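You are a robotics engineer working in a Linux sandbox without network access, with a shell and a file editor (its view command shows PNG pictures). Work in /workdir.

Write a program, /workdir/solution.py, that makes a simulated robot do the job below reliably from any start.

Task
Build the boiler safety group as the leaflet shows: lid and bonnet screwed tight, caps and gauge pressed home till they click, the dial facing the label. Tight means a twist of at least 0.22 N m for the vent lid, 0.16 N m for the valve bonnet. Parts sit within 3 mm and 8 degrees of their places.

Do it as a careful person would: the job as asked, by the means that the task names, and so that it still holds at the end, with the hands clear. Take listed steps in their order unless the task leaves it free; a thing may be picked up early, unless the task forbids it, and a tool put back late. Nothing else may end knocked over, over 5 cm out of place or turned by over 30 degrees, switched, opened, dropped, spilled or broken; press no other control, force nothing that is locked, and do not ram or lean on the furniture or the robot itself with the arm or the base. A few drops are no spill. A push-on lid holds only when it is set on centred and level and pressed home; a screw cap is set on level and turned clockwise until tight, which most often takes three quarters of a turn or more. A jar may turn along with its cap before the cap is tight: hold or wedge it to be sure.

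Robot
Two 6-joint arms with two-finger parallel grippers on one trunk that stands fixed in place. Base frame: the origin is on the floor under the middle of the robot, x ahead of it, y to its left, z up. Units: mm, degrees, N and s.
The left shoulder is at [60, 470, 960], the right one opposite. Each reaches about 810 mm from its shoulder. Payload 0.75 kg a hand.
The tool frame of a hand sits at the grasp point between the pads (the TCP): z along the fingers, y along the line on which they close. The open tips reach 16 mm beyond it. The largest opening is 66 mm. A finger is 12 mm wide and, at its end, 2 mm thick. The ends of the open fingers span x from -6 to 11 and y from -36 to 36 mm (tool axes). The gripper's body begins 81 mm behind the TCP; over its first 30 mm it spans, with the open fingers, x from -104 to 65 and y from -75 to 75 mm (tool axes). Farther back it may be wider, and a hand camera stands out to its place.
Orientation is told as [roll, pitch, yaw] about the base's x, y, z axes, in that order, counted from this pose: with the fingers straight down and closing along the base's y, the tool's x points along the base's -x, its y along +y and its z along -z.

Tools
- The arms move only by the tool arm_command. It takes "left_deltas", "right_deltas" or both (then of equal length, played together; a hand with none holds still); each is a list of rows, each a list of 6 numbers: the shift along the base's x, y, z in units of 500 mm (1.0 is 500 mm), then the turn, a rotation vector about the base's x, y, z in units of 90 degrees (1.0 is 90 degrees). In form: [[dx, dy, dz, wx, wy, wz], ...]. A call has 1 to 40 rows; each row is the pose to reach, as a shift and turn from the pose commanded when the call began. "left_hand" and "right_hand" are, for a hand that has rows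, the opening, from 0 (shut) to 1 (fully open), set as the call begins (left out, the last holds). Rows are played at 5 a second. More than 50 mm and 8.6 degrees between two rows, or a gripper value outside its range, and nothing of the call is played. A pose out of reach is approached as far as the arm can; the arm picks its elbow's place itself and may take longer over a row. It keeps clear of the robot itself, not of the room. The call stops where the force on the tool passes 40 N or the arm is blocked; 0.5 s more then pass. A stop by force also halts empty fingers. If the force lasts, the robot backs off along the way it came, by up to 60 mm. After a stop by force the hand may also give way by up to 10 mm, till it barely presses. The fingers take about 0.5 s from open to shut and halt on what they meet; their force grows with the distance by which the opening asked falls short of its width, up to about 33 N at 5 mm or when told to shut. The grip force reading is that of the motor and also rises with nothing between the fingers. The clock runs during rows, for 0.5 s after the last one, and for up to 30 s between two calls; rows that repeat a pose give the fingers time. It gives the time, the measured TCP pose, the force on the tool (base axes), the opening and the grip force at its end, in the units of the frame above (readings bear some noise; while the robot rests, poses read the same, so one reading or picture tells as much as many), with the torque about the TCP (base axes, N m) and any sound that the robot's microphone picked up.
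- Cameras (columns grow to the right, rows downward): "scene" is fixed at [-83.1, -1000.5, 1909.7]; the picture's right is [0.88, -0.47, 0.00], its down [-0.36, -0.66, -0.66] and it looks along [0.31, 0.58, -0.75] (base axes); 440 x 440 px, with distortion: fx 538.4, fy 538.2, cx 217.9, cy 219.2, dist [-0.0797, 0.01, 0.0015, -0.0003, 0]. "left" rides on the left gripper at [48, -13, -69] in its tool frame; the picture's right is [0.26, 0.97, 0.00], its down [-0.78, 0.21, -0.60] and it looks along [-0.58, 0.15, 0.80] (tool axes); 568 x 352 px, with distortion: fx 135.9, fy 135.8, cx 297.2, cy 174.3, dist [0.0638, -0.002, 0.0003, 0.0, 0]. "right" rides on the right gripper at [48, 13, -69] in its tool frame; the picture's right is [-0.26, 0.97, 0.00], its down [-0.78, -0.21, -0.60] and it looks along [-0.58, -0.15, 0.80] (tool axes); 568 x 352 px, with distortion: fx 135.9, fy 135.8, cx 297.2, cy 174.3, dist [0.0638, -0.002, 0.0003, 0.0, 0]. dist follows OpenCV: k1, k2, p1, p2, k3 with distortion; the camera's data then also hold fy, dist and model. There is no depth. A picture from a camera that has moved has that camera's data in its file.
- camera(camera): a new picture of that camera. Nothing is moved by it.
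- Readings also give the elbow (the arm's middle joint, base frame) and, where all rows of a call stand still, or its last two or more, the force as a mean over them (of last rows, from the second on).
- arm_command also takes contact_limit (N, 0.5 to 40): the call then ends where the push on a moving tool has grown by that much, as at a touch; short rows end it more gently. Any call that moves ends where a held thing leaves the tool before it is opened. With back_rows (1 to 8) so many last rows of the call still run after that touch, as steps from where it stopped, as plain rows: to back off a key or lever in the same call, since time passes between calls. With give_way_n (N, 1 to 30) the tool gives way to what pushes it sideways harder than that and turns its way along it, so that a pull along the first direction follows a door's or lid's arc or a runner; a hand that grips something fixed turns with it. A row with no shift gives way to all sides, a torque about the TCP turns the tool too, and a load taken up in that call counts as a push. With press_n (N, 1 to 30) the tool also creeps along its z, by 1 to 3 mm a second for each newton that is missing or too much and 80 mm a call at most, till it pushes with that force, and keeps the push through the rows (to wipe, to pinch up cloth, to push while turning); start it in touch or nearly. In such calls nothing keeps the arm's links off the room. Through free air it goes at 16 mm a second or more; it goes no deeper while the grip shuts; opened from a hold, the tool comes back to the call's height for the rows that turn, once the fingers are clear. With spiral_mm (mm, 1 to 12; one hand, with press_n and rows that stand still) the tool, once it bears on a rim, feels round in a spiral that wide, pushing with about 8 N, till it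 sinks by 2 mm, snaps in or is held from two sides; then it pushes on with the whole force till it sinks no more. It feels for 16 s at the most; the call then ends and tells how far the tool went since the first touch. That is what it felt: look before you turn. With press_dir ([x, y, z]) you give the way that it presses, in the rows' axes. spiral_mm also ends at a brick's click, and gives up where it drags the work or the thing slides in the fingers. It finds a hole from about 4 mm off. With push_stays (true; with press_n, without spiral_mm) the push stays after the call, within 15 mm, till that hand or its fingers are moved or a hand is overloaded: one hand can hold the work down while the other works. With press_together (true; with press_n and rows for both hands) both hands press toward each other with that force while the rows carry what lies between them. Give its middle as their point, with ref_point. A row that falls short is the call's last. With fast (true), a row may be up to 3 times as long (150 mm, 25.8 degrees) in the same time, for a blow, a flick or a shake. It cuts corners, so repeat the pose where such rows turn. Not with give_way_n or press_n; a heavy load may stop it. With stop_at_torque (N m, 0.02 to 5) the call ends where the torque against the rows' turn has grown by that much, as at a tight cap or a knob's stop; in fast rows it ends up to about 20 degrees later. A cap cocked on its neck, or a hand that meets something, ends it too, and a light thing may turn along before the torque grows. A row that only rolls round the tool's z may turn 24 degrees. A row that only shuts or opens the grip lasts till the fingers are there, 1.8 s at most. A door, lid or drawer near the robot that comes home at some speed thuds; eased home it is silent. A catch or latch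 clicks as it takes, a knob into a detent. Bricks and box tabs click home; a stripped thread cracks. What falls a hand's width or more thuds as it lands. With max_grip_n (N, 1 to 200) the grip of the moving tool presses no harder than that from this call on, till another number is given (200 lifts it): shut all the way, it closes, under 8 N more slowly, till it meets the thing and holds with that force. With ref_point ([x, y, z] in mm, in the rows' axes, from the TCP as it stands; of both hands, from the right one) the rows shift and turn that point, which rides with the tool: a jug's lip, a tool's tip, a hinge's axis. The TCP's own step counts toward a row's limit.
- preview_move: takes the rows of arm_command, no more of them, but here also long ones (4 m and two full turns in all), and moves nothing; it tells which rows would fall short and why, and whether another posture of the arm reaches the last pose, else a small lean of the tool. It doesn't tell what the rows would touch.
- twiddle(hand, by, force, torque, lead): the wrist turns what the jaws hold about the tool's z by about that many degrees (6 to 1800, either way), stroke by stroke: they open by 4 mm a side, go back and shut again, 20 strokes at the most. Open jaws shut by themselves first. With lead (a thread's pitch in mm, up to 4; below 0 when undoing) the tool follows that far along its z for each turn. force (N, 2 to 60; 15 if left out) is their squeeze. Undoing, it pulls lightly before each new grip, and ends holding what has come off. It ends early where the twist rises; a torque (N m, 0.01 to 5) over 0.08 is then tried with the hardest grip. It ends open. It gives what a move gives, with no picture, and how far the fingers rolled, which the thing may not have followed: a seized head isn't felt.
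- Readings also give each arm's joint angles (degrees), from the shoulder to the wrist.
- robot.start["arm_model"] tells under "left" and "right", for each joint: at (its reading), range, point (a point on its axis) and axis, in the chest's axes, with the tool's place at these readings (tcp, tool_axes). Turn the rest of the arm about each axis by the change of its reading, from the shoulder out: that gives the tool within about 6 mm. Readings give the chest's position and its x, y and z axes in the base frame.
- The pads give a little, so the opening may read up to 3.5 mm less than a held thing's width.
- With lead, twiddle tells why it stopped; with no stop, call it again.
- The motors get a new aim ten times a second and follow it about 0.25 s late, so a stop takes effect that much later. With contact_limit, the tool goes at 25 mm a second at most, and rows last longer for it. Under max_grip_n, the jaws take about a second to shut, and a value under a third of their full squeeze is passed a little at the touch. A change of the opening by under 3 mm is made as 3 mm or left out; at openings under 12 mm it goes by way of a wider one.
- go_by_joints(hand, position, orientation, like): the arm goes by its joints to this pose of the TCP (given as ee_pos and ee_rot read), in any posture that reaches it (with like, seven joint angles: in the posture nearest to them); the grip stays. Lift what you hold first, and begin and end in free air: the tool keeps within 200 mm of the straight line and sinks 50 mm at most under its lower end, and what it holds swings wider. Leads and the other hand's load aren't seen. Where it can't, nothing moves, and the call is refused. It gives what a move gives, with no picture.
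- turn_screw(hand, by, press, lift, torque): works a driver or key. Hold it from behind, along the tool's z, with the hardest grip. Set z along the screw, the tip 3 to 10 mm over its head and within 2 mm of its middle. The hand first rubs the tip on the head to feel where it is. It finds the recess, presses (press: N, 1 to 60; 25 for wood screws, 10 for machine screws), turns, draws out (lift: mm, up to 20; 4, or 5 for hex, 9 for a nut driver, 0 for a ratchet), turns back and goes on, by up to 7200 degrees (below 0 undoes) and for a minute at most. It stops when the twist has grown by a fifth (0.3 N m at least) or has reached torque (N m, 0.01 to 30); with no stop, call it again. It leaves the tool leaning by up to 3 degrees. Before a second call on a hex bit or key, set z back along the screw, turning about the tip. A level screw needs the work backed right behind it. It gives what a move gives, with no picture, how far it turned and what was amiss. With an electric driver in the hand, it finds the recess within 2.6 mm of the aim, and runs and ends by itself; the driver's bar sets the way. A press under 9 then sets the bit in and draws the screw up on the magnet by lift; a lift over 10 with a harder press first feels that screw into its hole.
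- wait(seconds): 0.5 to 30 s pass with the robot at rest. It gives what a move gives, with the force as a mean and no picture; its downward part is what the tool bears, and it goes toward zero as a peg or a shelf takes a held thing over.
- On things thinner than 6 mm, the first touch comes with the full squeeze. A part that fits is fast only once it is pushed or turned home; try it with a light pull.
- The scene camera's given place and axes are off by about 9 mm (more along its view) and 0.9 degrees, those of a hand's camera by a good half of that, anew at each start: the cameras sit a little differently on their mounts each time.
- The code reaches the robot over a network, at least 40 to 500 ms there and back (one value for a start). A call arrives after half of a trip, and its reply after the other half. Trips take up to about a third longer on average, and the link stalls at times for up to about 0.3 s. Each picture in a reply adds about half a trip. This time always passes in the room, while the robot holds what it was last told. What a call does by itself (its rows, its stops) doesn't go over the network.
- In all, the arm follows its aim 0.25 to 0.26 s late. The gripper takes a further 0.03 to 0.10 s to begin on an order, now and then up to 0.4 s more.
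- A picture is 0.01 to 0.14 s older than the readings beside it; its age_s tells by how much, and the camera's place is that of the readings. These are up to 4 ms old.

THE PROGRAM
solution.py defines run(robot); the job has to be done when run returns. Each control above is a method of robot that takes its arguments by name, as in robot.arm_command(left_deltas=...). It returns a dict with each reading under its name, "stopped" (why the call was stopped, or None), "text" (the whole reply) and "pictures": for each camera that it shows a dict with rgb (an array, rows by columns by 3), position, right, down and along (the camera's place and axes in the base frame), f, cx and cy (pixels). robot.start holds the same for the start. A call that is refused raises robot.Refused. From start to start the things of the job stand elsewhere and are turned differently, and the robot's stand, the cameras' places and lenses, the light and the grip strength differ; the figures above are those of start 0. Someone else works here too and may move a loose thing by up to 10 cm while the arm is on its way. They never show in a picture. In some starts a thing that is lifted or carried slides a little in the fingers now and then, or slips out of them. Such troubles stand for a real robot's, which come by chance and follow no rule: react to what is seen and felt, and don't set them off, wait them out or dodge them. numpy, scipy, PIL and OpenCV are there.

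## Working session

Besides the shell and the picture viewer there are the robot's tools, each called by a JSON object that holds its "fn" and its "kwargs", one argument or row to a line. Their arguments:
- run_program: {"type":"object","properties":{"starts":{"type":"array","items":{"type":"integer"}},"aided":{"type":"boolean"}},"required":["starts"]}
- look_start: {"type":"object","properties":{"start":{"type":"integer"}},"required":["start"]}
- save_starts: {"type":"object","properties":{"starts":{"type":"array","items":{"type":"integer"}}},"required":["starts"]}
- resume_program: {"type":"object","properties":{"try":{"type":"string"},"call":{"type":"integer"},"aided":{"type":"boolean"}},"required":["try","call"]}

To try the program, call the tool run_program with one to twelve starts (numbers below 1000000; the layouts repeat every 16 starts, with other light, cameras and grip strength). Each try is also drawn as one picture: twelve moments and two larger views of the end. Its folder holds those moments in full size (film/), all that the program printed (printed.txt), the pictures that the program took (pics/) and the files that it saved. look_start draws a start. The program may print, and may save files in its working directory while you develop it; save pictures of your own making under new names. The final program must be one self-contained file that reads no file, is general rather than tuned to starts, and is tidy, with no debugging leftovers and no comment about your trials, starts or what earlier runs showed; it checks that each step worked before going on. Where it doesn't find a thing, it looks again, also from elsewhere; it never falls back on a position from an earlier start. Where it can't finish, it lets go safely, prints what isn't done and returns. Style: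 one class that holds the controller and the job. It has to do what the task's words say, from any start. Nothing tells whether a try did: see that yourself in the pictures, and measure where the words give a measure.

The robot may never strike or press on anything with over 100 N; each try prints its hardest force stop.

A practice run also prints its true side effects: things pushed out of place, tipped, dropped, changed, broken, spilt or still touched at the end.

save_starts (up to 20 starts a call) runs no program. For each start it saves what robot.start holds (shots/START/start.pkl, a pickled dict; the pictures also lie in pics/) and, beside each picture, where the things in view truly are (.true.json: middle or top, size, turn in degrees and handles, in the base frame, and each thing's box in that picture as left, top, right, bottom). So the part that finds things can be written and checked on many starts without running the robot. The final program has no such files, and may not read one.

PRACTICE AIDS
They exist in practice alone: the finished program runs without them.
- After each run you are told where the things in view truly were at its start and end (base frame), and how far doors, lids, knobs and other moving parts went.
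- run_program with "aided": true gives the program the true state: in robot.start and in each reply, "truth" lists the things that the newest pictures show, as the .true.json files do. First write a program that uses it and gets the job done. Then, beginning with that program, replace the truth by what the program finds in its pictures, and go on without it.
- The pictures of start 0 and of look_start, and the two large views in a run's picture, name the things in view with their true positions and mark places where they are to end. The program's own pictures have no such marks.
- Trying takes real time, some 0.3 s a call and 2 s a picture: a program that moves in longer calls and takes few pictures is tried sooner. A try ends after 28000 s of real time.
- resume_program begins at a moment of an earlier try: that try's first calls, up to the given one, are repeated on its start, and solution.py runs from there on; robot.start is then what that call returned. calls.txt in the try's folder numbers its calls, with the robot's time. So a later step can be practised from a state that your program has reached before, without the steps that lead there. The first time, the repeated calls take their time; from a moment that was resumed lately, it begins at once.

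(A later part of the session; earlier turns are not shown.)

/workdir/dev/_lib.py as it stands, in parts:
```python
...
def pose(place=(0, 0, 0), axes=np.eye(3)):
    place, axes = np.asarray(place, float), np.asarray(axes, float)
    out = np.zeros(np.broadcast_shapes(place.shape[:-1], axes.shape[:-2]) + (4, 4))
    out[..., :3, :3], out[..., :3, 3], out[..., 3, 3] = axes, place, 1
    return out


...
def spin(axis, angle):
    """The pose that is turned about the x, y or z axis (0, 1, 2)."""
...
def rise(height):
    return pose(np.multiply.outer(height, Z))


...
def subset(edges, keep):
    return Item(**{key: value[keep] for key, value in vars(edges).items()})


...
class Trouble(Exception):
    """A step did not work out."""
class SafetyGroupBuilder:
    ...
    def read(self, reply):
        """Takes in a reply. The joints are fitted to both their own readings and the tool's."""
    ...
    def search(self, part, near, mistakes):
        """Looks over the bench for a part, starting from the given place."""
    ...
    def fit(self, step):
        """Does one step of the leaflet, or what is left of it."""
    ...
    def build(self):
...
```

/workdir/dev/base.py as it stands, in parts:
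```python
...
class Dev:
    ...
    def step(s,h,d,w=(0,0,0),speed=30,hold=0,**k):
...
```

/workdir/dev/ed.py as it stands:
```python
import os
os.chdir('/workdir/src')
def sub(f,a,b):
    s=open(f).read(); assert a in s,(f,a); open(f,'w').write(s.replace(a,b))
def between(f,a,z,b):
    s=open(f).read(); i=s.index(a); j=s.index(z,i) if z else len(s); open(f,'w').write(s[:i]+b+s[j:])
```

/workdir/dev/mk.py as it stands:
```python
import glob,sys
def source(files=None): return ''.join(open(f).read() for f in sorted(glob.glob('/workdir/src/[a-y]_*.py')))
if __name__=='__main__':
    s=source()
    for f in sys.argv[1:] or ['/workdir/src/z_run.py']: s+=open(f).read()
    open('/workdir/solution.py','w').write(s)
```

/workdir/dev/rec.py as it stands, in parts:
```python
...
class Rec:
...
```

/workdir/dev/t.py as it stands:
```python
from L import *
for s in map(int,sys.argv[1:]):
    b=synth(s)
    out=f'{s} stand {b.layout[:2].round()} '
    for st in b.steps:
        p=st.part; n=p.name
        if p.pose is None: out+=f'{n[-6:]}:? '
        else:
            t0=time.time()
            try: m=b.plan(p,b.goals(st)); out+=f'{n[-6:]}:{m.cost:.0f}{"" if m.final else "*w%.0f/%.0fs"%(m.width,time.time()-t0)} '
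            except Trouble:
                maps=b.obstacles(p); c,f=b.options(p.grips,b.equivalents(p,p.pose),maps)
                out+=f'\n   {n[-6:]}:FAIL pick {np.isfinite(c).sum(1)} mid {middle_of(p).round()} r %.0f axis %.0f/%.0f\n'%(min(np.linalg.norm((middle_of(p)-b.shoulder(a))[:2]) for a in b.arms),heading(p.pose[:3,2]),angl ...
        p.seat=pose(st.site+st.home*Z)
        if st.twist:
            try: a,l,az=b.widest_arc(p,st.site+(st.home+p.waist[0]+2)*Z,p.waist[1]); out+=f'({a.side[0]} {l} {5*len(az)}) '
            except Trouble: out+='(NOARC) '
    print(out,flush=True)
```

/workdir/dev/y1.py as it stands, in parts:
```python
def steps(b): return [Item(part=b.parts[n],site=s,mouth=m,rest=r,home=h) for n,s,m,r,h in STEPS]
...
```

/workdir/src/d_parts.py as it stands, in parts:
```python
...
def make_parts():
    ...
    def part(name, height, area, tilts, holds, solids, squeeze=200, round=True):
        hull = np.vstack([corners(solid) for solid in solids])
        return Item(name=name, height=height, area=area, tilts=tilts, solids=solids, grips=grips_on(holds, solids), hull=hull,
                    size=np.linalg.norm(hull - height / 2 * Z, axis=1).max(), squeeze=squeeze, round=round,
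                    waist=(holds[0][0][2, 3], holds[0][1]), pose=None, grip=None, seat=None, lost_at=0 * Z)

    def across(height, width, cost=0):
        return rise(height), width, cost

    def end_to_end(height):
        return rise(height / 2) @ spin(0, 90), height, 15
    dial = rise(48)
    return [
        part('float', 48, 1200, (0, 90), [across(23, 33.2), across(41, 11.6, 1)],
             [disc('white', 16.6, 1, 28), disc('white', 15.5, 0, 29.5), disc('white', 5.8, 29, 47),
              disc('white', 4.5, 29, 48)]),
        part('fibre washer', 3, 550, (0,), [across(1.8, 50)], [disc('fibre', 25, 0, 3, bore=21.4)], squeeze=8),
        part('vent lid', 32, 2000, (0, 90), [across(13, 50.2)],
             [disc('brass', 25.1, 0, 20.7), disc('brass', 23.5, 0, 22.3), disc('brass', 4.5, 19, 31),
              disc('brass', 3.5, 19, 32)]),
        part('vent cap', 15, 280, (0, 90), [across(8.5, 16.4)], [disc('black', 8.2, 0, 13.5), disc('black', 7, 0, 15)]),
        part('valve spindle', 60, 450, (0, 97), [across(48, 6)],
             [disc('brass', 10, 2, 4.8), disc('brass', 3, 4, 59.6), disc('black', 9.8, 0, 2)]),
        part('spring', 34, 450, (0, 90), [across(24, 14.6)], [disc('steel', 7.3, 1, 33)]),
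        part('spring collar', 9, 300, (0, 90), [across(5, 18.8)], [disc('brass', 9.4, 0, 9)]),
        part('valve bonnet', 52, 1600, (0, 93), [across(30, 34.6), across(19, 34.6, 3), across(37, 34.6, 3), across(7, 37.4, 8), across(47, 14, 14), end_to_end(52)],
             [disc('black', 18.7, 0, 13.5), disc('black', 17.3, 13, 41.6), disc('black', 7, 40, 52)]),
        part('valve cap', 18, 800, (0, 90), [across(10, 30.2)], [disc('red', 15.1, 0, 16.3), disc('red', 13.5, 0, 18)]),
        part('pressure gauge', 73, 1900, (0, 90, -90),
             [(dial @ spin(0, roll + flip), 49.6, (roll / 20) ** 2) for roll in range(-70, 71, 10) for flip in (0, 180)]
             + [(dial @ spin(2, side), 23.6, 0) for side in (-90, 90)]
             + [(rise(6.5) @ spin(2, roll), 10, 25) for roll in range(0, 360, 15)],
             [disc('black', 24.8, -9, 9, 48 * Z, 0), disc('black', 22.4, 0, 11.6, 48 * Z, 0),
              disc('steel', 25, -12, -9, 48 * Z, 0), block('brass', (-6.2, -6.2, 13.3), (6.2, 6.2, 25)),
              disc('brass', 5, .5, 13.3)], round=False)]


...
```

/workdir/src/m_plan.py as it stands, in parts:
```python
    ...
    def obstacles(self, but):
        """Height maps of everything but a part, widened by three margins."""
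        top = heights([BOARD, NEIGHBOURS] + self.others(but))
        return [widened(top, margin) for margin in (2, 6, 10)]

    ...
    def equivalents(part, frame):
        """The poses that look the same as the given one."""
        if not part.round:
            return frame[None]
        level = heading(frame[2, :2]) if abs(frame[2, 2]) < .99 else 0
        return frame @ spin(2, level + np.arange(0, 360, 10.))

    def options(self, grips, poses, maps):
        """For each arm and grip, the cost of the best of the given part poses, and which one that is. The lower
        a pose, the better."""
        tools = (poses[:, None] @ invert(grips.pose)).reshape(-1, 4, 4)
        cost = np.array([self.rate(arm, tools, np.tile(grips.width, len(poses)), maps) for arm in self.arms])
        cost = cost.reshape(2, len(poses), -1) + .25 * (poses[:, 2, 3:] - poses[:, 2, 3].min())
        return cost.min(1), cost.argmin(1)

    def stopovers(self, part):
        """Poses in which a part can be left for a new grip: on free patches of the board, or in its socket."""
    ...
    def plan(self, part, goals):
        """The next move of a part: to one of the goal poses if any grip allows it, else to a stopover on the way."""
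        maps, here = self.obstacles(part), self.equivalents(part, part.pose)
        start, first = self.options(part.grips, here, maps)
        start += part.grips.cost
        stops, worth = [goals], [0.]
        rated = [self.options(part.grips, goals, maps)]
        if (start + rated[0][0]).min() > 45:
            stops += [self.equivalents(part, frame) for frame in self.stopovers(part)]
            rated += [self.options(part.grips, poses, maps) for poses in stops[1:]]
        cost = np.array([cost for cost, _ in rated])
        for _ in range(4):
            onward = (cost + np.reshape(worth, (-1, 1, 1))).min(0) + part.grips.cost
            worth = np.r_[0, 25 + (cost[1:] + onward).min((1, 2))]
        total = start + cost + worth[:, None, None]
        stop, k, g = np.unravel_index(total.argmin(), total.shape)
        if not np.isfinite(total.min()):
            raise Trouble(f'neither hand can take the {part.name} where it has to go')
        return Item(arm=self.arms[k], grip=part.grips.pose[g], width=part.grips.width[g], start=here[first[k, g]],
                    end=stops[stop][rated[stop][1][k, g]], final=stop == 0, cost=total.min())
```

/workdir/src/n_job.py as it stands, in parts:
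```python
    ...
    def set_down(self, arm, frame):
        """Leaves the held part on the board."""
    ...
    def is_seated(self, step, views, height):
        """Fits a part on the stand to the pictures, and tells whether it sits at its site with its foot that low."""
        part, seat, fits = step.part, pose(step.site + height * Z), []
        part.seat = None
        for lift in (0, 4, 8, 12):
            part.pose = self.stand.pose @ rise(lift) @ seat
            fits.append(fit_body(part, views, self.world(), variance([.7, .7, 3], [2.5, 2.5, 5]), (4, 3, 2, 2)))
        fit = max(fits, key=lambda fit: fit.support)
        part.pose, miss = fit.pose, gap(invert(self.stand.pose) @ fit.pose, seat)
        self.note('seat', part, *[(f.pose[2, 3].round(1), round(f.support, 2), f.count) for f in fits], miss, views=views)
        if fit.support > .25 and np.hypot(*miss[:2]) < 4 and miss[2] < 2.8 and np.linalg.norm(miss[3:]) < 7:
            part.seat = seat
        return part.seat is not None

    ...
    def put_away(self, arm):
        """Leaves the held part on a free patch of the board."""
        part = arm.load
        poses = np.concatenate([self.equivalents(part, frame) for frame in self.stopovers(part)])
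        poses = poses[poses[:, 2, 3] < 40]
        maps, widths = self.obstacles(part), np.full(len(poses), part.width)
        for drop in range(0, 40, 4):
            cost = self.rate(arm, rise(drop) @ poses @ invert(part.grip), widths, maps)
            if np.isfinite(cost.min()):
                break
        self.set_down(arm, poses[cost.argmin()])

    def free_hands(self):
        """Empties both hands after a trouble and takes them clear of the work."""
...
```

```bash
cd /workdir/dev; cat > e_.py <<'E'
from ed import *
between('m_plan.py','        maps, here = self.obstacles(part)',None,'''        maps, here = self.obstacles(part), self.equivalents(part, part.pose)
        start, first = self.options(part.grips, here, maps)
        usable = np.isfinite(start.min(0))
        if not usable.any():
            raise Trouble(f'neither hand can get at the {part.name}')
        grips, first, start = subset(part.grips, usable), first[:, usable], (start + part.grips.cost)[:, usable]
        stops, worth = [goals], np.zeros(1)
        rated = [self.options(grips, goals, maps)]
        if (start + rated[0][0]).min() > 45:
            stops += [self.equivalents(part, frame) for frame in self.stopovers(part)]
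            rated += [self.options(grips, poses, maps) for poses in stops[1:]]
            usual = subset(part.grips, part.grips.cost < 12)
            cost = np.array([self.options(usual, poses, maps)[0] for poses in stops])
            for _ in range(4):
                onward = (cost + worth[:, None, None]).min(0) + usual.cost
                worth = np.r_[0, 25 + (cost[1:] + onward).min((1, 2))]
        total = start + np.array([cost for cost, _ in rated]) + worth[:, None, None]
        stop, k, g = np.unravel_index(total.argmin(), total.shape)
        if not np.isfinite(total.min()):
            raise Trouble(f'neither hand can take the {part.name} where it has to go')
        return Item(arm=self.arms[k], grip=grips.pose[g], width=grips.width[g], start=here[first[k, g]],
                    end=stops[stop][rated[stop][1][k, g]], final=stop == 0, cost=total.min())
''')
sub('d_parts.py','''             [(dial @ spin(0, roll + flip), 49.6, (roll / 20) ** 2) for roll in range(-70, 71, 10) for flip in (0, 180)]
''','''             [(pose((aside, 0, 48)) @ spin(0, roll + flip), 49.6, (roll / 20) ** 2 + 3 * abs(aside))
              for aside in (0, -5, 5) for roll in range(-70, 71, 10) for flip in (0, 180)]
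''')
sub('d_parts.py','(dial @ spin(2, side), 23.6, 0)','(rise(48) @ spin(2, side), 23.6, 0)'); sub('d_parts.py','    dial = rise(48)\n','')
E
python e_.py; python t.py 0 7 12 > o1.txt 2>&1 & sleep 1; python t.py 13 14 15 > o2.txt 2>&1; wait; cat o1.txt o2.txt
cat > y6.py <<'E'

def run(robot):
    r=Rec(robot); b=SafetyGroupBuilder(r); fit=b.fit; t0=_tm.process_time(); log=[]
    def f(step):
        fit(step); b.views=b.views[-2:]; k=b.steps.index(step)+1; _save(b,'s%d'%k); log.append('%d:%d@%.0f'%(k,r.n,b.reply['clock']))
    def _save(b,name):
        d={k:v for k,v in vars(b).items() if k not in('fit','robot')}; d['views']=[Item(**dict(vars(v),shares=None,rgb=v.rgb.astype(np.uint8))) for v in d['views']]
        keep={p.name:p.grips for p in b.parts.values()}
        for p in b.parts.values(): p.grips=None
        _pk.dump((d,r.n,r.truth),open(name+'.pkl','wb'))
        for p in b.parts.values(): p.grips=keep[p.name]
    def g(step):
        if not log: _save(b,'s0'); log.append('0:%d@%.0f'%(r.n,b.reply['clock']))
        f(step)
    b.fit=g
    try: b.build()
    except Exception: _tb.print_exc(limit=-4,file=open('error.txt','w')); print('EXCEPTION',open('error.txt').read()[-500:])
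    print(*log,'cpu %.0f'%(_tm.process_time()-t0))
E
python mk.py rec.py dbg.py y6.py
```

```text
0 stand [473. -30.] float:5 washer:12 nt lid:2 (l 15 145) nt cap:9 pindle:0 spring:7 collar:7 bonnet:14 (r 5 145) ve cap:2  gauge:89*w50/4s 
7 stand [523. -30.] float:6 washer:13 nt lid:27 (l 35 130) nt cap:10 pindle:0 spring:11 collar:8 bonnet:38 (r 15 145) ve cap:3  gauge:159*w10/3s 
12 stand [573.  20.] float:6 washer:13 nt lid:4 (l 30 115) nt cap:10 pindle:3 spring:10 collar:15 bonnet:114*w37/4s (r 45 115) ve cap:6  gauge:119*w50/3s 
13 stand [523.  70.] float:15 washer:11 nt lid:24 (l 10 145) nt cap:8 pindle:3 spring:10 collar:10 bonnet:60*w52/14s (r 40 115) ve cap:6 
    gauge:FAIL pick [0 0] mid [ 87. -55.  16.] r 713 axis 3/95

14 stand [473.  70.] float:18 washer:11 nt lid:2 (l 0 145) nt cap:7 pindle:1 spring:8 collar:9 bonnet:71*w35/8s (r 30 130) ve cap:7  gauge:78*w50/4s 
15 stand [523. -30.] float:6 washer:13 nt lid:4 (l 35 130) nt cap:10 pindle:0 spring:7 collar:8 bonnet:27 (r 15 145) ve cap:3  gauge:117*w50/3s 
```

```bash
cd /workdir/dev; cat > e_.py <<'E'
from ed import *
sub('n_job.py',"""        part, seat, fits = step.part, pose(step.site + height * Z), []
        part.seat = None
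""","""        part, seat, fits = step.part, pose(step.site + height * Z), []
        part.seat, before = None, part.pose
""")
sub('n_job.py',"""        if fit.support > .25 and np.hypot(*miss[:2]) < 4 and""","""        if fit.support < .25:
            part.pose = before
        elif np.hypot(*miss[:2]) < 4 and""")
sub('n_job.py',"""        self.set_down(arm, poses[cost.argmin()])
""","""        self.set_down(arm, poses[cost.argmin()])
        next(step for step in self.steps if step.part is part).reached = False
""")
E
python e_.py; python mk.py rec.py dbg.py y6.py; python -m pyflakes /workdir/solution.py 2>&1 | head
```

```text
python3.13: No module named pyflakes
```

{"fn": "run_program", "kwargs": {
  "starts": [160,161,162,164,165,167,168,171,172,174],
  "aided": true
}}

```text
start 160: the program ran to its end; ended at 1273 s after 690 calls; force stops 0; side effects: none; picture: runs/035_start160/film.png
truly, at the start (base frame, mm): float middle [370.0, 66.0, 756.0], turned -63.0 degrees; fibre washer middle [433.0, 260.0, 741.0], turned -90.0 degrees; valve spindle middle [487.0, -189.0, 762.0], turned 68.0 degrees; spring middle [509.0, -363.0, 749.0], turned -57.0 degrees; spring collar middle [449.0, -236.0, 736.0], turned -134.0 degrees; vent lid middle [577.0, 312.0, 748.0], turned -179.0 degrees; vent cap middle [489.0, 331.0, 739.0], turned 165.0 degrees; valve bonnet middle [621.0, -197.0, 750.0], turned 157.0 degrees; valve cap middle [361.0, -185.0, 741.0], turned -112.0 degrees; pressure gauge middle [638.0, -96.0, 744.0], turned 93.0 degrees; safety group stand middle [473.0, -30.0, 782.0], turned -90.0 degrees; safety group kit board middle [503.0, -30.0, 735.0], turned -90.0 degrees
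truly, at the end (base frame, mm): fibre washer middle [474.0, 45.0, 821.0], turned 25.0 degrees; vent lid middle [474.0, 45.0, 839.0], turned 81.0 degrees; vent cap middle [474.0, 45.0, 853.0], turned -85.0 degrees; valve bonnet middle [474.0, -105.0, 836.0], turned -153.0 degrees; valve cap middle [474.0, -105.0, 862.0], turned 37.0 degrees; pressure gauge middle [474.0, -30.0, 828.0], turned -92.0 degrees; blue thermometer middle [598.0, 474.0, 743.0], turned -90.0 degrees; red thermometer middle [598.0, 546.0, 743.0], turned -90.0 degrees; air vent middle [660.0, 474.0, 762.0], turned -90.0 degrees; square parts block middle [629.0, 510.0, 733.0], turned -90.0 degrees; air vent middle [660.0, 546.0, 762.0], turned -90.0 degrees
Trouble: the spring does not sit right.
The safety group is built.
0:40@66 1:81@146 2:108@195 3:216@430 4:244@480 5:273@531 6:310@598 7:339@648 8:472@928 9:533@1017 10:684@1258 cpu 110

start 161: the program ran to its end; ended at 1098 s after 651 calls; force stops 0; side effects: none; picture: runs/035_start161/film.png
truly, at the start (base frame, mm): float middle [386.0, 137.0, 744.0], turned 156.0 degrees; fibre washer middle [483.0, 260.0, 741.0], turned -90.0 degrees; valve spindle middle [385.0, -152.0, 750.0], turned 61.0 degrees; spring middle [594.0, -265.0, 749.0], turned -88.0 degrees; spring collar middle [408.0, -106.0, 736.0], turned -147.0 degrees; vent lid middle [677.0, 247.0, 748.0], turned 136.0 degrees; vent cap middle [583.0, 351.0, 727.0], turned 59.0 degrees; valve bonnet middle [661.0, -132.0, 750.0], turned -75.0 degrees; valve cap middle [466.0, -272.0, 741.0], turned 38.0 degrees; pressure gauge middle [675.0, 147.0, 744.0], turned 121.0 degrees; safety group stand middle [523.0, -30.0, 782.0], turned -90.0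 degrees; safety group kit board middle [553.0, -30.0, 735.0], turned -90.0 degrees
truly, at the end (base frame, mm): fibre washer middle [523.0, 45.0, 821.0], turned 31.0 degrees; vent lid middle [523.0, 45.0, 839.0], turned 70.0 degrees; vent cap middle [523.0, 45.0, 853.0], turned 119.0 degrees; valve bonnet middle [523.0, -105.0, 836.0], turned 116.0 degrees; valve cap middle [523.0, -105.0, 862.0], turned -68.0 degrees; pressure gauge middle [523.0, -30.0, 828.0], turned -88.0 degrees; blue thermometer middle [648.0, 474.0, 743.0], turned -90.0 degrees; red thermometer middle [648.0, 546.0, 743.0], turned -90.0 degrees; blue valve cap middle [633.0, 615.0, 735.0], turned -90.0 degrees
The safety group is built.
0:40@59 1:86@138 2:116@188 3:232@414 4:261@456 5:290@504 6:322@555 7:353@602 8:455@819 9:497@876 10:645@1085 cpu 104

start 162: the program ran to its end; ended at 1342 s after 672 calls; force stops 0; side effects: none; picture: runs/035_start162/film.png
truly, at the start (base frame, mm): float middle [505.0, 334.0, 756.0], turned 1.0 degrees; fibre washer middle [433.0, 410.0, 741.0], turned -90.0 degrees; valve spindle middle [427.0, -198.0, 762.0], turned 26.0 degrees; spring middle [443.0, -142.0, 749.0], turned -80.0 degrees; spring collar middle [377.0, -203.0, 736.0], turned 88.0 degrees; vent lid middle [579.0, 375.0, 748.0], turned 12.0 degrees; vent cap middle [550.0, 254.0, 739.0], turned 164.0 degrees; valve bonnet middle [590.0, -43.0, 750.0], turned -126.0 degrees; valve cap middle [354.0, -142.0, 741.0], turned 59.0 degrees; pressure gauge middle [621.0, 451.0, 744.0], turned -178.0 degrees; safety group stand middle [473.0, 120.0, 782.0], turned -90.0 degrees; safety group kit board middle [503.0, 120.0, 735.0], turned -90.0 degrees
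truly, at the end (base frame, mm): vent lid middle [472.0, 195.0, 839.0], turned 66.0 degrees; vent cap middle [472.0, 195.0, 853.0], turned 93.0 degrees; valve bonnet middle [472.0, 45.0, 836.0], turned 106.0 degrees; valve cap middle [472.0, 45.0, 862.0], turned -162.0 degrees; pressure gauge middle [472.0, 120.0, 828.0], turned -87.0 degrees; blue thermometer middle [598.0, 624.0, 743.0], turned -90.0 degrees; safety group stand middle [472.0, 120.0, 782.0], turned -90.0 degrees
The safety group is built.
0:40@74 1:67@140 2:95@197 3:243@517 4:271@566 5:341@672 6:371@731 7:397@782 8:491@1032 9:526@1094 10:666@1327 cpu 104

start 164: the program ran to its end; ended at 1147 s after 607 calls; force stops 0; side effects: none; picture: runs/035_start164/film.png
truly, at the start (base frame, mm): float middle [354.0, 27.0, 756.0], turned -65.0 degrees; fibre washer middle [433.0, 310.0, 741.0], turned -90.0 degrees; valve spindle middle [506.0, -151.0, 762.0], turned -158.0 degrees; spring middle [376.0, 122.0, 749.0], turned -143.0 degrees; spring collar middle [329.0, -109.0, 725.0], turned -61.0 degrees; vent lid middle [569.0, 351.0, 748.0], turned -124.0 degrees; vent cap middle [452.0, 380.0, 739.0], turned 88.0 degrees; valve bonnet middle [636.0, -103.0, 750.0], turned -169.0 degrees; valve cap middle [409.0, -327.0, 741.0], turned 90.0 degrees; pressure gauge middle [577.0, 75.0, 744.0], turned -114.0 degrees; safety group stand middle [473.0, 20.0, 782.0], turned -90.0 degrees; safety group kit board middle [503.0, 20.0, 735.0], turned -90.0 degrees
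truly, at the end (base frame, mm): fibre washer middle [472.0, 94.0, 821.0], turned 179.0 degrees; vent lid middle [473.0, 95.0, 839.0], turned 130.0 degrees; vent cap middle [473.0, 95.0, 853.0], turned -118.0 degrees; valve bonnet middle [473.0, -55.0, 836.0], turned -81.0 degrees; valve cap middle [473.0, -55.0, 862.0], turned -109.0 degrees; pressure gauge middle [473.0, 20.0, 828.0], turned -88.0 degrees; blue thermometer middle [598.0, 524.0, 743.0], turned -90.0 degrees; red thermometer middle [598.0, 596.0, 743.0], turned -90.0 degrees; air vent middle [660.0, 524.0, 762.0], turned -90.0 degrees; square parts block middle [629.0, 560.0, 733.0], turned -90.0 degrees; blue valve cap middle [583.0, 665.0, 735.0], turned -90.0 degrees; air vent middle [660.0, 596.0, 762.0], turned -90.0 degrees
Trouble: the fibre washer does not sit right.
The safety group is built.
0:40@64 1:70@126 2:143@245 3:238@467 4:271@520 5:302@571 6:335@626 7:364@676 8:448@888 9:474@933 10:601@1134 cpu 111

start 165: the program ran to its end; ended at 1180 s after 612 calls; force stops 0; side effects: none; picture: runs/035_start165/film.png
truly, at the start (base frame, mm): float middle [509.0, 287.0, 756.0], turned 73.0 degrees; fibre washer middle [433.0, 310.0, 741.0], turned -90.0 degrees; valve spindle middle [546.0, -126.0, 762.0], turned 28.0 degrees; spring middle [382.0, -127.0, 749.0], turned 61.0 degrees; spring collar middle [388.0, -279.0, 736.0], turned 167.0 degrees; vent lid middle [612.0, 161.0, 748.0], turned -145.0 degrees; vent cap middle [341.0, 9.0, 727.0], turned 128.0 degrees; valve bonnet middle [561.0, -481.0, 738.0], turned -117.0 degrees; valve cap middle [381.0, -211.0, 741.0], turned 68.0 degrees; pressure gauge middle [632.0, 52.0, 744.0], turned 83.0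 degrees; safety group stand middle [473.0, 20.0, 782.0], turned -90.0 degrees; safety group kit board middle [503.0, 20.0, 735.0], turned -90.0 degrees
truly, at the end (base frame, mm): fibre washer middle [473.0, 93.0, 821.0], turned 0.0 degrees; vent lid middle [473.0, 94.0, 839.0], turned -126.0 degrees; vent cap middle [473.0, 94.0, 853.0], turned 98.0 degrees; valve bonnet middle [472.0, -56.0, 836.0], turned 153.0 degrees; valve cap middle [472.0, -56.0, 862.0], turned -143.0 degrees; pressure gauge middle [473.0, 19.0, 828.0], turned -88.0 degrees; blue thermometer middle [598.0, 524.0, 743.0], turned -90.0 degrees; red thermometer middle [598.0, 596.0, 743.0], turned -90.0 degrees; air vent middle [660.0, 524.0, 762.0], turned -90.0 degrees; square parts block middle [629.0, 560.0, 733.0], turned -90.0 degrees; air vent middle [660.0, 596.0, 762.0], turned -90.0 degrees
The safety group is built.
0:40@67 1:68@130 2:96@182 3:229@447 4:268@506 5:299@558 6:333@624 7:360@674 8:451@900 9:490@963 10:606@1166 cpu 109

start 167: the program ran to its end; ended at 1321 s after 706 calls; force stops 0; side effects: none; picture: runs/035_start167/film.png
truly, at the start (base frame, mm): float middle [602.0, 237.0, 756.0], turned 55.0 degrees; fibre washer middle [483.0, 260.0, 741.0], turned -90.0 degrees; valve spindle middle [556.0, -252.0, 762.0], turned 146.0 degrees; spring middle [414.0, 87.0, 749.0], turned 8.0 degrees; spring collar middle [465.0, -219.0, 736.0], turned -156.0 degrees; vent lid middle [637.0, 58.0, 748.0], turned 99.0 degrees; vent cap middle [567.0, 337.0, 739.0], turned -160.0 degrees; valve bonnet middle [669.0, -168.0, 750.0], turned -85.0 degrees; valve cap middle [420.0, -109.0, 741.0], turned -37.0 degrees; pressure gauge middle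 [631.0, -82.0, 744.0], turned -95.0 degrees; safety group stand middle [523.0, -30.0, 782.0], turned -90.0 degrees; safety group kit board middle [553.0, -30.0, 735.0], turned -90.0 degrees
truly, at the end (base frame, mm): fibre washer middle [521.0, 41.0, 821.0], turned 30.0 degrees; vent lid middle [522.0, 41.0, 839.0], turned 142.0 degrees; vent cap middle [522.0, 41.0, 853.0], turned -116.0 degrees; valve bonnet middle [512.0, -109.0, 836.0], turned -167.0 degrees; valve cap middle [512.0, -109.0, 862.0], turned -41.0 degrees; pressure gauge middle [612.0, 9.0, 752.0], turned 5.0 degrees; blue thermometer middle [648.0, 474.0, 743.0], turned -90.0 degrees; red thermometer middle [648.0, 546.0, 743.0], turned -90.0 degrees; blue valve cap middle [633.0, 615.0, 735.0], turned -90.0 degrees; square parts block middle [679.0, 510.0, 733.0], turned -90.0 degrees; air vent middle [710.0, 474.0, 762.0], turned -90.0 degrees
Trouble: the spring does not sit right.
Trouble: the pressure gauge does not go in.
Trouble: neither hand can get at the pressure gauge.
Trouble: neither hand can get at the pressure gauge.
Trouble: neither hand can get at the pressure gauge.
Trouble: neither hand can get at the pressure gauge.
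Trouble: neither hand can get at the pressure gauge.
Trouble: neither hand can get at the pressure gauge.
Not fitted: pressure gauge.
0:40@67 1:78@140 2:107@193 3:208@422 4:248@484 5:274@530 6:318@610 7:348@659 8:439@882 9:480@941 cpu 124

start 168: the program ran to its end; ended at 966 s after 533 calls; force stops 0; side effects: none; picture: runs/035_start168/film.png
truly, at the start (base frame, mm): float middle [470.0, 535.0, 737.0], turned 2.0 degrees; fibre washer middle [433.0, 410.0, 741.0], turned -90.0 degrees; valve spindle middle [342.0, -6.0, 750.0], turned 66.0 degrees; spring middle [459.0, -100.0, 749.0], turned 149.0 degrees; spring collar middle [525.0, -25.0, 736.0], turned 82.0 degrees; vent lid middle [573.0, 451.0, 748.0], turned -153.0 degrees; vent cap middle [366.0, 299.0, 739.0], turned 10.0 degrees; valve bonnet middle [687.0, -211.0, 738.0], turned 15.0 degrees; valve cap middle [378.0, -223.0, 741.0], turned -14.0 degrees; pressure gauge middle [584.0, 285.0, 768.0], turned 165.0 degrees; safety group stand middle [473.0, 120.0, 782.0], turned -90.0 degrees; safety group kit board middle [503.0, 120.0, 735.0], turned -90.0 degrees; blue thermometer middle [598.0, 624.0, 743.0], turned -90.0 degrees; air vent middle [660.0, 624.0, 762.0], turned -90.0 degrees
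truly, at the end (base frame, mm): fibre washer middle [471.0, 195.0, 821.0], turned 60.0 degrees; vent lid middle [472.0, 195.0, 839.0], turned 151.0 degrees; vent cap middle [472.0, 195.0, 853.0], turned 160.0 degrees; valve bonnet middle [471.0, 45.0, 836.0], turned 84.0 degrees; valve cap middle [471.0, 45.0, 862.0], turned -135.0 degrees; pressure gauge middle [472.0, 120.0, 828.0], turned -91.0 degrees; blue thermometer middle [598.0, 624.0, 743.0], turned -90.0 degrees; safety group stand middle [471.0, 120.0, 782.0], turned -90.0 degrees
The safety group is built.
0:40@60 1:73@130 2:102@179 3:190@383 4:229@438 5:263@491 6:305@554 7:338@600 8:430@820 9:484@892 10:527@954 cpu 101

start 171: the program ran to its end; ended at 2818 s after 1323 calls; force stops 0; side effects: none; picture: runs/035_start171/film.png
truly, at the start (base frame, mm): float middle [473.0, 259.0, 756.0], turned 105.0 degrees; fibre washer middle [533.0, 310.0, 741.0], turned -90.0 degrees; valve spindle middle [458.0, -281.0, 762.0], turned 94.0 degrees; spring middle [644.0, -341.0, 749.0], turned 52.0 degrees; spring collar middle [488.0, -79.0, 736.0], turned 59.0 degrees; vent lid middle [691.0, 344.0, 748.0], turned -55.0 degrees; vent cap middle [619.0, 303.0, 739.0], turned 126.0 degrees; valve bonnet middle [705.0, -204.0, 750.0], turned -11.0 degrees; valve cap middle [434.0, -153.0, 729.0], turned -60.0 degrees; pressure gauge middle [719.0, 210.0, 768.0], turned 59.0 degrees; safety group stand middle [573.0, 20.0, 782.0], turned -90.0 degrees
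truly, at the end (base frame, mm): vent lid middle [574.0, 95.0, 839.0], turned -114.0 degrees; vent cap middle [574.0, 95.0, 853.0], turned 147.0 degrees; valve bonnet middle [703.0, -219.0, 750.0], turned -95.0 degrees; valve cap middle [434.0, -153.0, 729.0], turned -60.0 degrees; pressure gauge middle [773.0, 166.0, 738.0], turned -23.0 degrees
Trouble: the valve bonnet is nowhere to be seen.
Trouble: the valve bonnet is nowhere to be seen.
Trouble: the valve bonnet is nowhere to be seen.
Trouble: the valve bonnet is nowhere to be seen.
Trouble: the valve bonnet is nowhere to be seen.
Trouble: the valve bonnet is nowhere to be seen.
Trouble: the valve bonnet is nowhere to be seen.
Not fitted: valve bonnet, valve cap, pressure gauge.
0:40@79 1:111@214 2:139@270 3:274@572 4:331@667 5:360@727 6:393@791 7:431@861 cpu 396

start 172: the program ran to its end; ended at 1373 s after 701 calls; force stops 0; side effects: none; picture: runs/035_start172/film.png
truly, at the start (base frame, mm): float middle [423.0, 174.0, 744.0], turned -105.0 degrees; fibre washer middle [533.0, 310.0, 741.0], turned -90.0 degrees; valve spindle middle [465.0, -45.0, 762.0], turned 125.0 degrees; spring middle [596.0, -360.0, 737.0], turned -121.0 degrees; spring collar middle [439.0, 38.0, 725.0], turned 90.0 degrees; vent lid middle [672.0, 288.0, 748.0], turned 96.0 degrees; vent cap middle [462.0, 262.0, 739.0], turned 104.0 degrees; valve bonnet middle [734.0, -231.0, 750.0], turned 48.0 degrees; valve cap middle [537.0, -302.0, 741.0], turned 136.0 degrees; pressure gauge middle [687.0, 156.0, 744.0], turned 26.0 degrees; safety group stand middle [573.0, 20.0, 782.0], turned -90.0 degrees; safety group kit board middle [603.0, 20.0, 735.0], turned -90.0 degrees
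truly, at the end (base frame, mm): vent lid middle [571.0, 94.0, 839.0], turned 87.0 degrees; vent cap middle [571.0, 94.0, 853.0], turned -138.0 degrees; valve bonnet middle [571.0, -56.0, 836.0], turned -171.0 degrees; valve cap middle [571.0, -56.0, 862.0], turned 96.0 degrees; pressure gauge middle [571.0, 19.0, 828.0], turned -87.0 degrees
The safety group is built.
0:40@74 1:101@184 2:133@241 3:254@506 4:284@561 5:316@617 6:356@691 7:388@751 8:524@1063 9:599@1173 10:695@1357 cpu 117

start 174: the program ran to its end; ended at 1191 s after 612 calls; force stops 0; side effects: none; picture: runs/035_start174/film.png
truly, at the start (base frame, mm): float middle [514.0, 491.0, 736.0], turned -3.0 degrees; fibre washer middle [433.0, 360.0, 741.0], turned -90.0 degrees; valve spindle middle [358.0, 93.0, 762.0], turned 119.0 degrees; spring middle [389.0, -109.0, 749.0], turned -13.0 degrees; spring collar middle [431.0, -243.0, 736.0], turned -112.0 degrees; vent lid middle [601.0, 401.0, 748.0], turned -120.0 degrees; vent cap middle [379.0, 484.0, 728.0], turned 171.0 degrees; valve bonnet middle [612.0, -12.0, 750.0], turned 83.0 degrees; valve cap middle [342.0, -225.0, 736.0], turned 18.0 degrees; pressure gauge middle [573.0, 222.0, 744.0], turned 85.0 degrees; safety group stand middle [473.0, 70.0, 782.0], turned -90.0 degrees; safety group kit board middle [503.0, 70.0, 735.0], turned -90.0 degrees
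truly, at the end (base frame, mm): vent lid middle [472.0, 144.0, 839.0], turned -119.0 degrees; valve bonnet middle [472.0, -6.0, 836.0], turned -166.0 degrees; valve cap middle [472.0, -6.0, 862.0], turned -155.0 degrees; pressure gauge middle [472.0, 69.0, 828.0], turned -89.0 degrees; blue thermometer middle [598.0, 574.0, 743.0], turned -90.0 degrees; red thermometer middle [598.0, 646.0, 743.0], turned -90.0 degrees; air vent middle [660.0, 574.0, 762.0], turned -90.0 degrees; square parts block middle [629.0, 610.0, 733.0], turned -90.0 degrees
Trouble: the valve bonnet has slid in the fingers.
Trouble: the pressure gauge slipped out of the fingers.
The safety group is built.
0:40@64 1:69@125 2:98@176 3:184@384 4:215@433 5:249@487 6:281@542 7:309@589 8:475@931 9:504@978 10:606@1178 cpu 128
```

```bash
cd /workdir/dev; cat > an.py <<'E'
import sys,glob,re
for d in sorted(glob.glob(f'/workdir/runs/{sys.argv[1]}_start*')):
    L=open(d+'/notes.txt').read().split('\n'); out=[]
    for l in L:
        if ' seat ' in l:
            m=re.findall(r'\(([\d.]+) ([\d.]+) (\d+)\)',l); best=max(m,key=lambda a:float(a[1])); t=re.search(r'foot ([\d.]+) tilt (\d+)',l)
            out.append(f"{l.split()[3][:4]} {float(best[1]):.2f} z{best[0]}/{t.group(1)[:-2] if t else '?'}"+(f" t{t.group(2)}" if t and t.group(2)!='0' else ''))
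    print(d[-3:],'; '.join(out))
E
python an.py 035; for s in 160 161 162 164 165 167 168 171 172 174; do echo $s $(grep -E ' aimed ' ../runs/035_start$s/notes.txt | awk '{print $4}' | uniq -c | awk '{printf "%s:%s ",$2,$1}') ; done
```

```text
160 floa 0.75 z60.7/60; wash 0.75 z88.4/88; lid 0.86 z96.2/95; lid 0.88 z91.3/91; cap 0.78 z114.5/114; spin 0.70 z68.8/66; spri 0.47 z77.3/72; spri 0.41 z71.5/72; coll 0.81 z106.7/106; bonn 0.48 z83.4/83; bonn 0.66 z78.5/78; cap 0.79 z121.3/121; gaug 0.60 z59.4/59
161 floa 0.67 z60.7/60; wash 0.68 z88.1/88; lid 0.79 z96.1/95; lid 0.74 z91.7/91; cap 0.82 z114.3/114; spin 0.82 z67.8/66; spri 0.50 z72.5/72; coll 0.81 z107.1/106; bonn 0.58 z83.4/83; bonn 0.60 z78.3/78; cap 0.88 z121.3/121; gaug 0.58 z60.3/59
162 floa 0.59 z60.7/60; wash 0.67 z87.6/88; lid 0.66 z96.5/95; lid 0.83 z91.2/91; cap 0.76 z114.7/114; spin 0.90 z66/66; spri 0.46 z70.6/72; coll 0.85 z106.4/106; bonn 0.55 z83/83; bonn 0.76 z78.4/78; cap 0.85 z121.7/121; gaug 0.39 z59.7/59
164 floa 0.48 z60.5/60; wash 0.66 z95.1/85 t18; wash 0.70 z95.5/85 t18; wash 0.68 z88.2/88; lid 0.81 z95.7/95; lid 0.83 z91/91; cap 0.70 z114.5/114; spin 0.83 z67.5/66; spri 0.49 z73.2/72; coll 0.81 z106.7/106; bonn 0.63 z82.8/83; bonn 0.68 z78.3/78; cap 0.83 z121.3/121; gaug 0.60 z58.9/59
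165 floa 0.63 z60.5/60; wash 0.73 z88.2/88; lid 0.72 z96.3/95; lid 0.83 z90.6/91; cap 0.80 z114.4/114; spin 0.77 z65.7/66; spri 0.50 z71.8/72; coll 0.85 z106.3/106; bonn 0.46 z82.8/83; bonn 0.68 z78.3/78; cap 0.82 z121.6/121; gaug 0.54 z58.6/59
167 floa 0.75 z60.7/60; wash 0.71 z88.2/88; lid 0.82 z96/95; lid 0.83 z91.4/91; cap 0.81 z114.3/114; spin 0.65 z66.8/66; spri 0.00 z72/72; spri 0.53 z72.1/72; coll 0.89 z107/106; bonn 0.52 z83.6/83; bonn 0.65 z78.3/78; cap 0.85 z121.4/121
168 floa 0.79 z59.9/60; wash 0.71 z87.9/88; lid 0.71 z96.3/95; lid 0.80 z91/91; cap 0.66 z114.5/114; spin 0.86 z66.6/66; spri 0.60 z71.7/72; coll 0.81 z106.5/106; bonn 0.70 z82.5/83; bonn 0.69 z78.3/78; cap 0.83 z121.4/121; gaug 0.77 z59.9/59
171 floa 0.60 z61.1/60; wash 0.69 z88.3/88; lid 0.69 z96.1/95; lid 0.82 z91/91; cap 0.79 z114.6/114; spin 0.88 z67/66; spri 0.41 z71.8/72; coll 0.81 z106.6/106
172 floa 0.66 z60.7/60; wash 0.74 z88.3/88; lid 0.75 z96.5/95; lid 0.76 z91.4/91; cap 0.76 z114.2/114; spin 0.88 z66.4/66; spri 0.64 z70.9/72; coll 0.85 z106.5/106; bonn 0.57 z83.3/83; bonn 0.61 z78.1/78; cap 0.83 z121.4/121; gaug 0.48 z59.1/59
174 floa 0.72 z59.6/60; wash 0.65 z87.7/88; lid 0.67 z96.3/95; lid 0.81 z91.2/91; cap 0.39 z112.8/114; spin 0.96 z65.2/66; spri 0.40 z71.8/72; coll 0.83 z106.8/106; bonn 0.55 z83.1/83; bonn 0.70 z78.6/78; cap 0.80 z121.1/121; gaug 0.38 z59.5/59
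160 float:3 washer:1 lid:1 cap:1 spindle:1 spring:1 collar:1 bonnet:2 cap:4 gauge:10
161 float:3 washer:1 lid:3 cap:1 spindle:1 spring:1 collar:1 bonnet:2 cap:2 gauge:10
162 float:1 washer:1 lid:8 cap:1 spindle:6 spring:1 collar:1 bonnet:1 cap:1 gauge:12
164 float:1 washer:3 lid:1 cap:1 spindle:1 spring:1 collar:1 bonnet:1 cap:1 gauge:7
165 float:1 washer:1 lid:4 cap:2 spindle:1 spring:1 collar:1 bonnet:1 cap:2 gauge:7
167 float:2 washer:1 lid:2 cap:2 spindle:1 spring:1 collar:1 bonnet:1 cap:2 gauge:12
168 float:1 washer:1 lid:1 cap:2 spindle:1 spring:2 collar:1 bonnet:1 cap:4 gauge:2
171 float:7 washer:1 lid:5 cap:4 spindle:1 spring:1 collar:2
172 float:5 washer:1 lid:4 cap:1 spindle:1 spring:2 collar:1 bonnet:1 cap:6 gauge:3
174 float:1 washer:1 lid:1 cap:1 spindle:1 spring:1 collar:1 bonnet:3 cap:1 gauge:2
```

```bash
cd /workdir/dev; for s in 160 161 162 164 165 167 168 171 172 174; do echo $s; grep -E ' tighten | stroke .*True' ../runs/035_start$s/notes.txt | cut -d'|' -f1 | cut -d' ' -f3- | sed 's/stroke //; s/\[.*\]//' | tr '\n' ';' ; echo; done
```

```text
160
lid left 15 11.68 571.1 -0.08  True False  ;tighten  (0.03 0.08 0.06 0.05 0.09 0.07 0.05 0.06 0.04) ;lid left 15 36.78 1073 -0.16  True False  ;tighten  (0.21 0.25 0.31 0.59) ;lid left 15 18.04 1091 0.59  False True  ;bonnet right 10 20.18 579.4 -0.05  True False  ;tighten  (0.03 0.06 0.01 0.04 0.05 0.03 0.09 0.06 0.02) ;bonnet right 10 14.91 779.1 -0.05  True False  ;tighten  (0.02 0.07 0.06 0.04 0.06 0.05 0.02 0.04 0.05) ;bonnet right 10 103.6 1068 -0.24  True False  ;tighten  (0.31 0.38 0.68) ;bonnet right 10 11.74 1080 0.68  False True  ;
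161
lid left 35 102 1099 -0.28  True False  ;tighten  (0.39 0.31 0.42 0.53 0.71) ;lid left 35 23.31 1122 0.71  False True  ;bonnet right 15 99.76 1080 -0.1  True False  ;tighten  (0.18 0.42 0.6) ;bonnet right 15 11.82 1092 0.6  False True  ;
162
lid left 0 123.1 1101 -0.42  True False  ;tighten  (0.28 0.59) ;lid left 0 9.285 1111 0.59  False True  ;bonnet left 15 98.37 1216 -0.23  True False  ;tighten  (0.5) ;bonnet left 15 3.214 1219 0.5  False True  ;
164
lid left 10 122.3 1099 -0.45  True False  ;tighten  (0.54 0.8) ;lid left 10 7.695 1107 0.8  False True  ;bonnet right 15 99.11 1079 -0.09  True False  ;tighten  (0.48) ;bonnet right 15 2.404 1081 0.48  False True  ;
165
lid left 10 13.63 990.7 -0.03  True False  ;tighten  (0.06 0.05 0.05 0.02 0.02 0.06 0.06 0.05 0.04) ;lid left 10 34.39 1070 -0.17  True False  ;tighten  (0.04 0.23 0.42 0.51 0.77) ;lid left 10 20.54 1090 0.77  False True  ;bonnet right 15 92.74 1073 -0.33  True False  ;tighten  (0.33 0.54) ;bonnet right 15 7.544 1081 0.54  False True  ;
167
lid left 30 85.3 1082 -0.34  True False  ;tighten  (0.41 0.54 0.84) ;lid left 30 12.56 1094 0.84  False True  ;bonnet right 15 84.54 1066 -0.23  True False  ;tighten  (0.31 0.45) ;bonnet right 15 8.124 1074 0.45  False True  ;
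168
lid left 0 124.2 1102 -0.33  True False  ;tighten  (0.34 0.52 0.77) ;lid left 0 12.74 1114 0.77  False True  ;bonnet left 15 89 1069 -0.27  True False  ;tighten  (0.47) ;bonnet left 15 3.492 1072 0.47  False True  ;
171
lid left 30 75.47 1069 -0.31  True False  ;tighten  (0.36 0.37 0.59) ;lid left 30 13.37 1083 0.59  False True  ;
172
lid left 35 63.15 1057 -0.4  True False  ;tighten  (0.42 0.56) ;lid left 35 8.933 1066 0.56  False True  ;bonnet right 35 26.05 1071 -0.31  True False  ;tighten  (0.34 0.64) ;bonnet right 35 8.738 1080 0.64  False True  ;
174
lid left 0 105.5 1081 -0.23  True False  ;tighten  (0.34 0.55) ;lid left 0 8.067 1090 0.55  False True  ;bonnet right 30 62.9 1063 -0.17  True False  ;tighten  (0.28 0.21 0.31 0.37 0.56) ;bonnet right 30 22.48 1085 0.56  False True  ;
```

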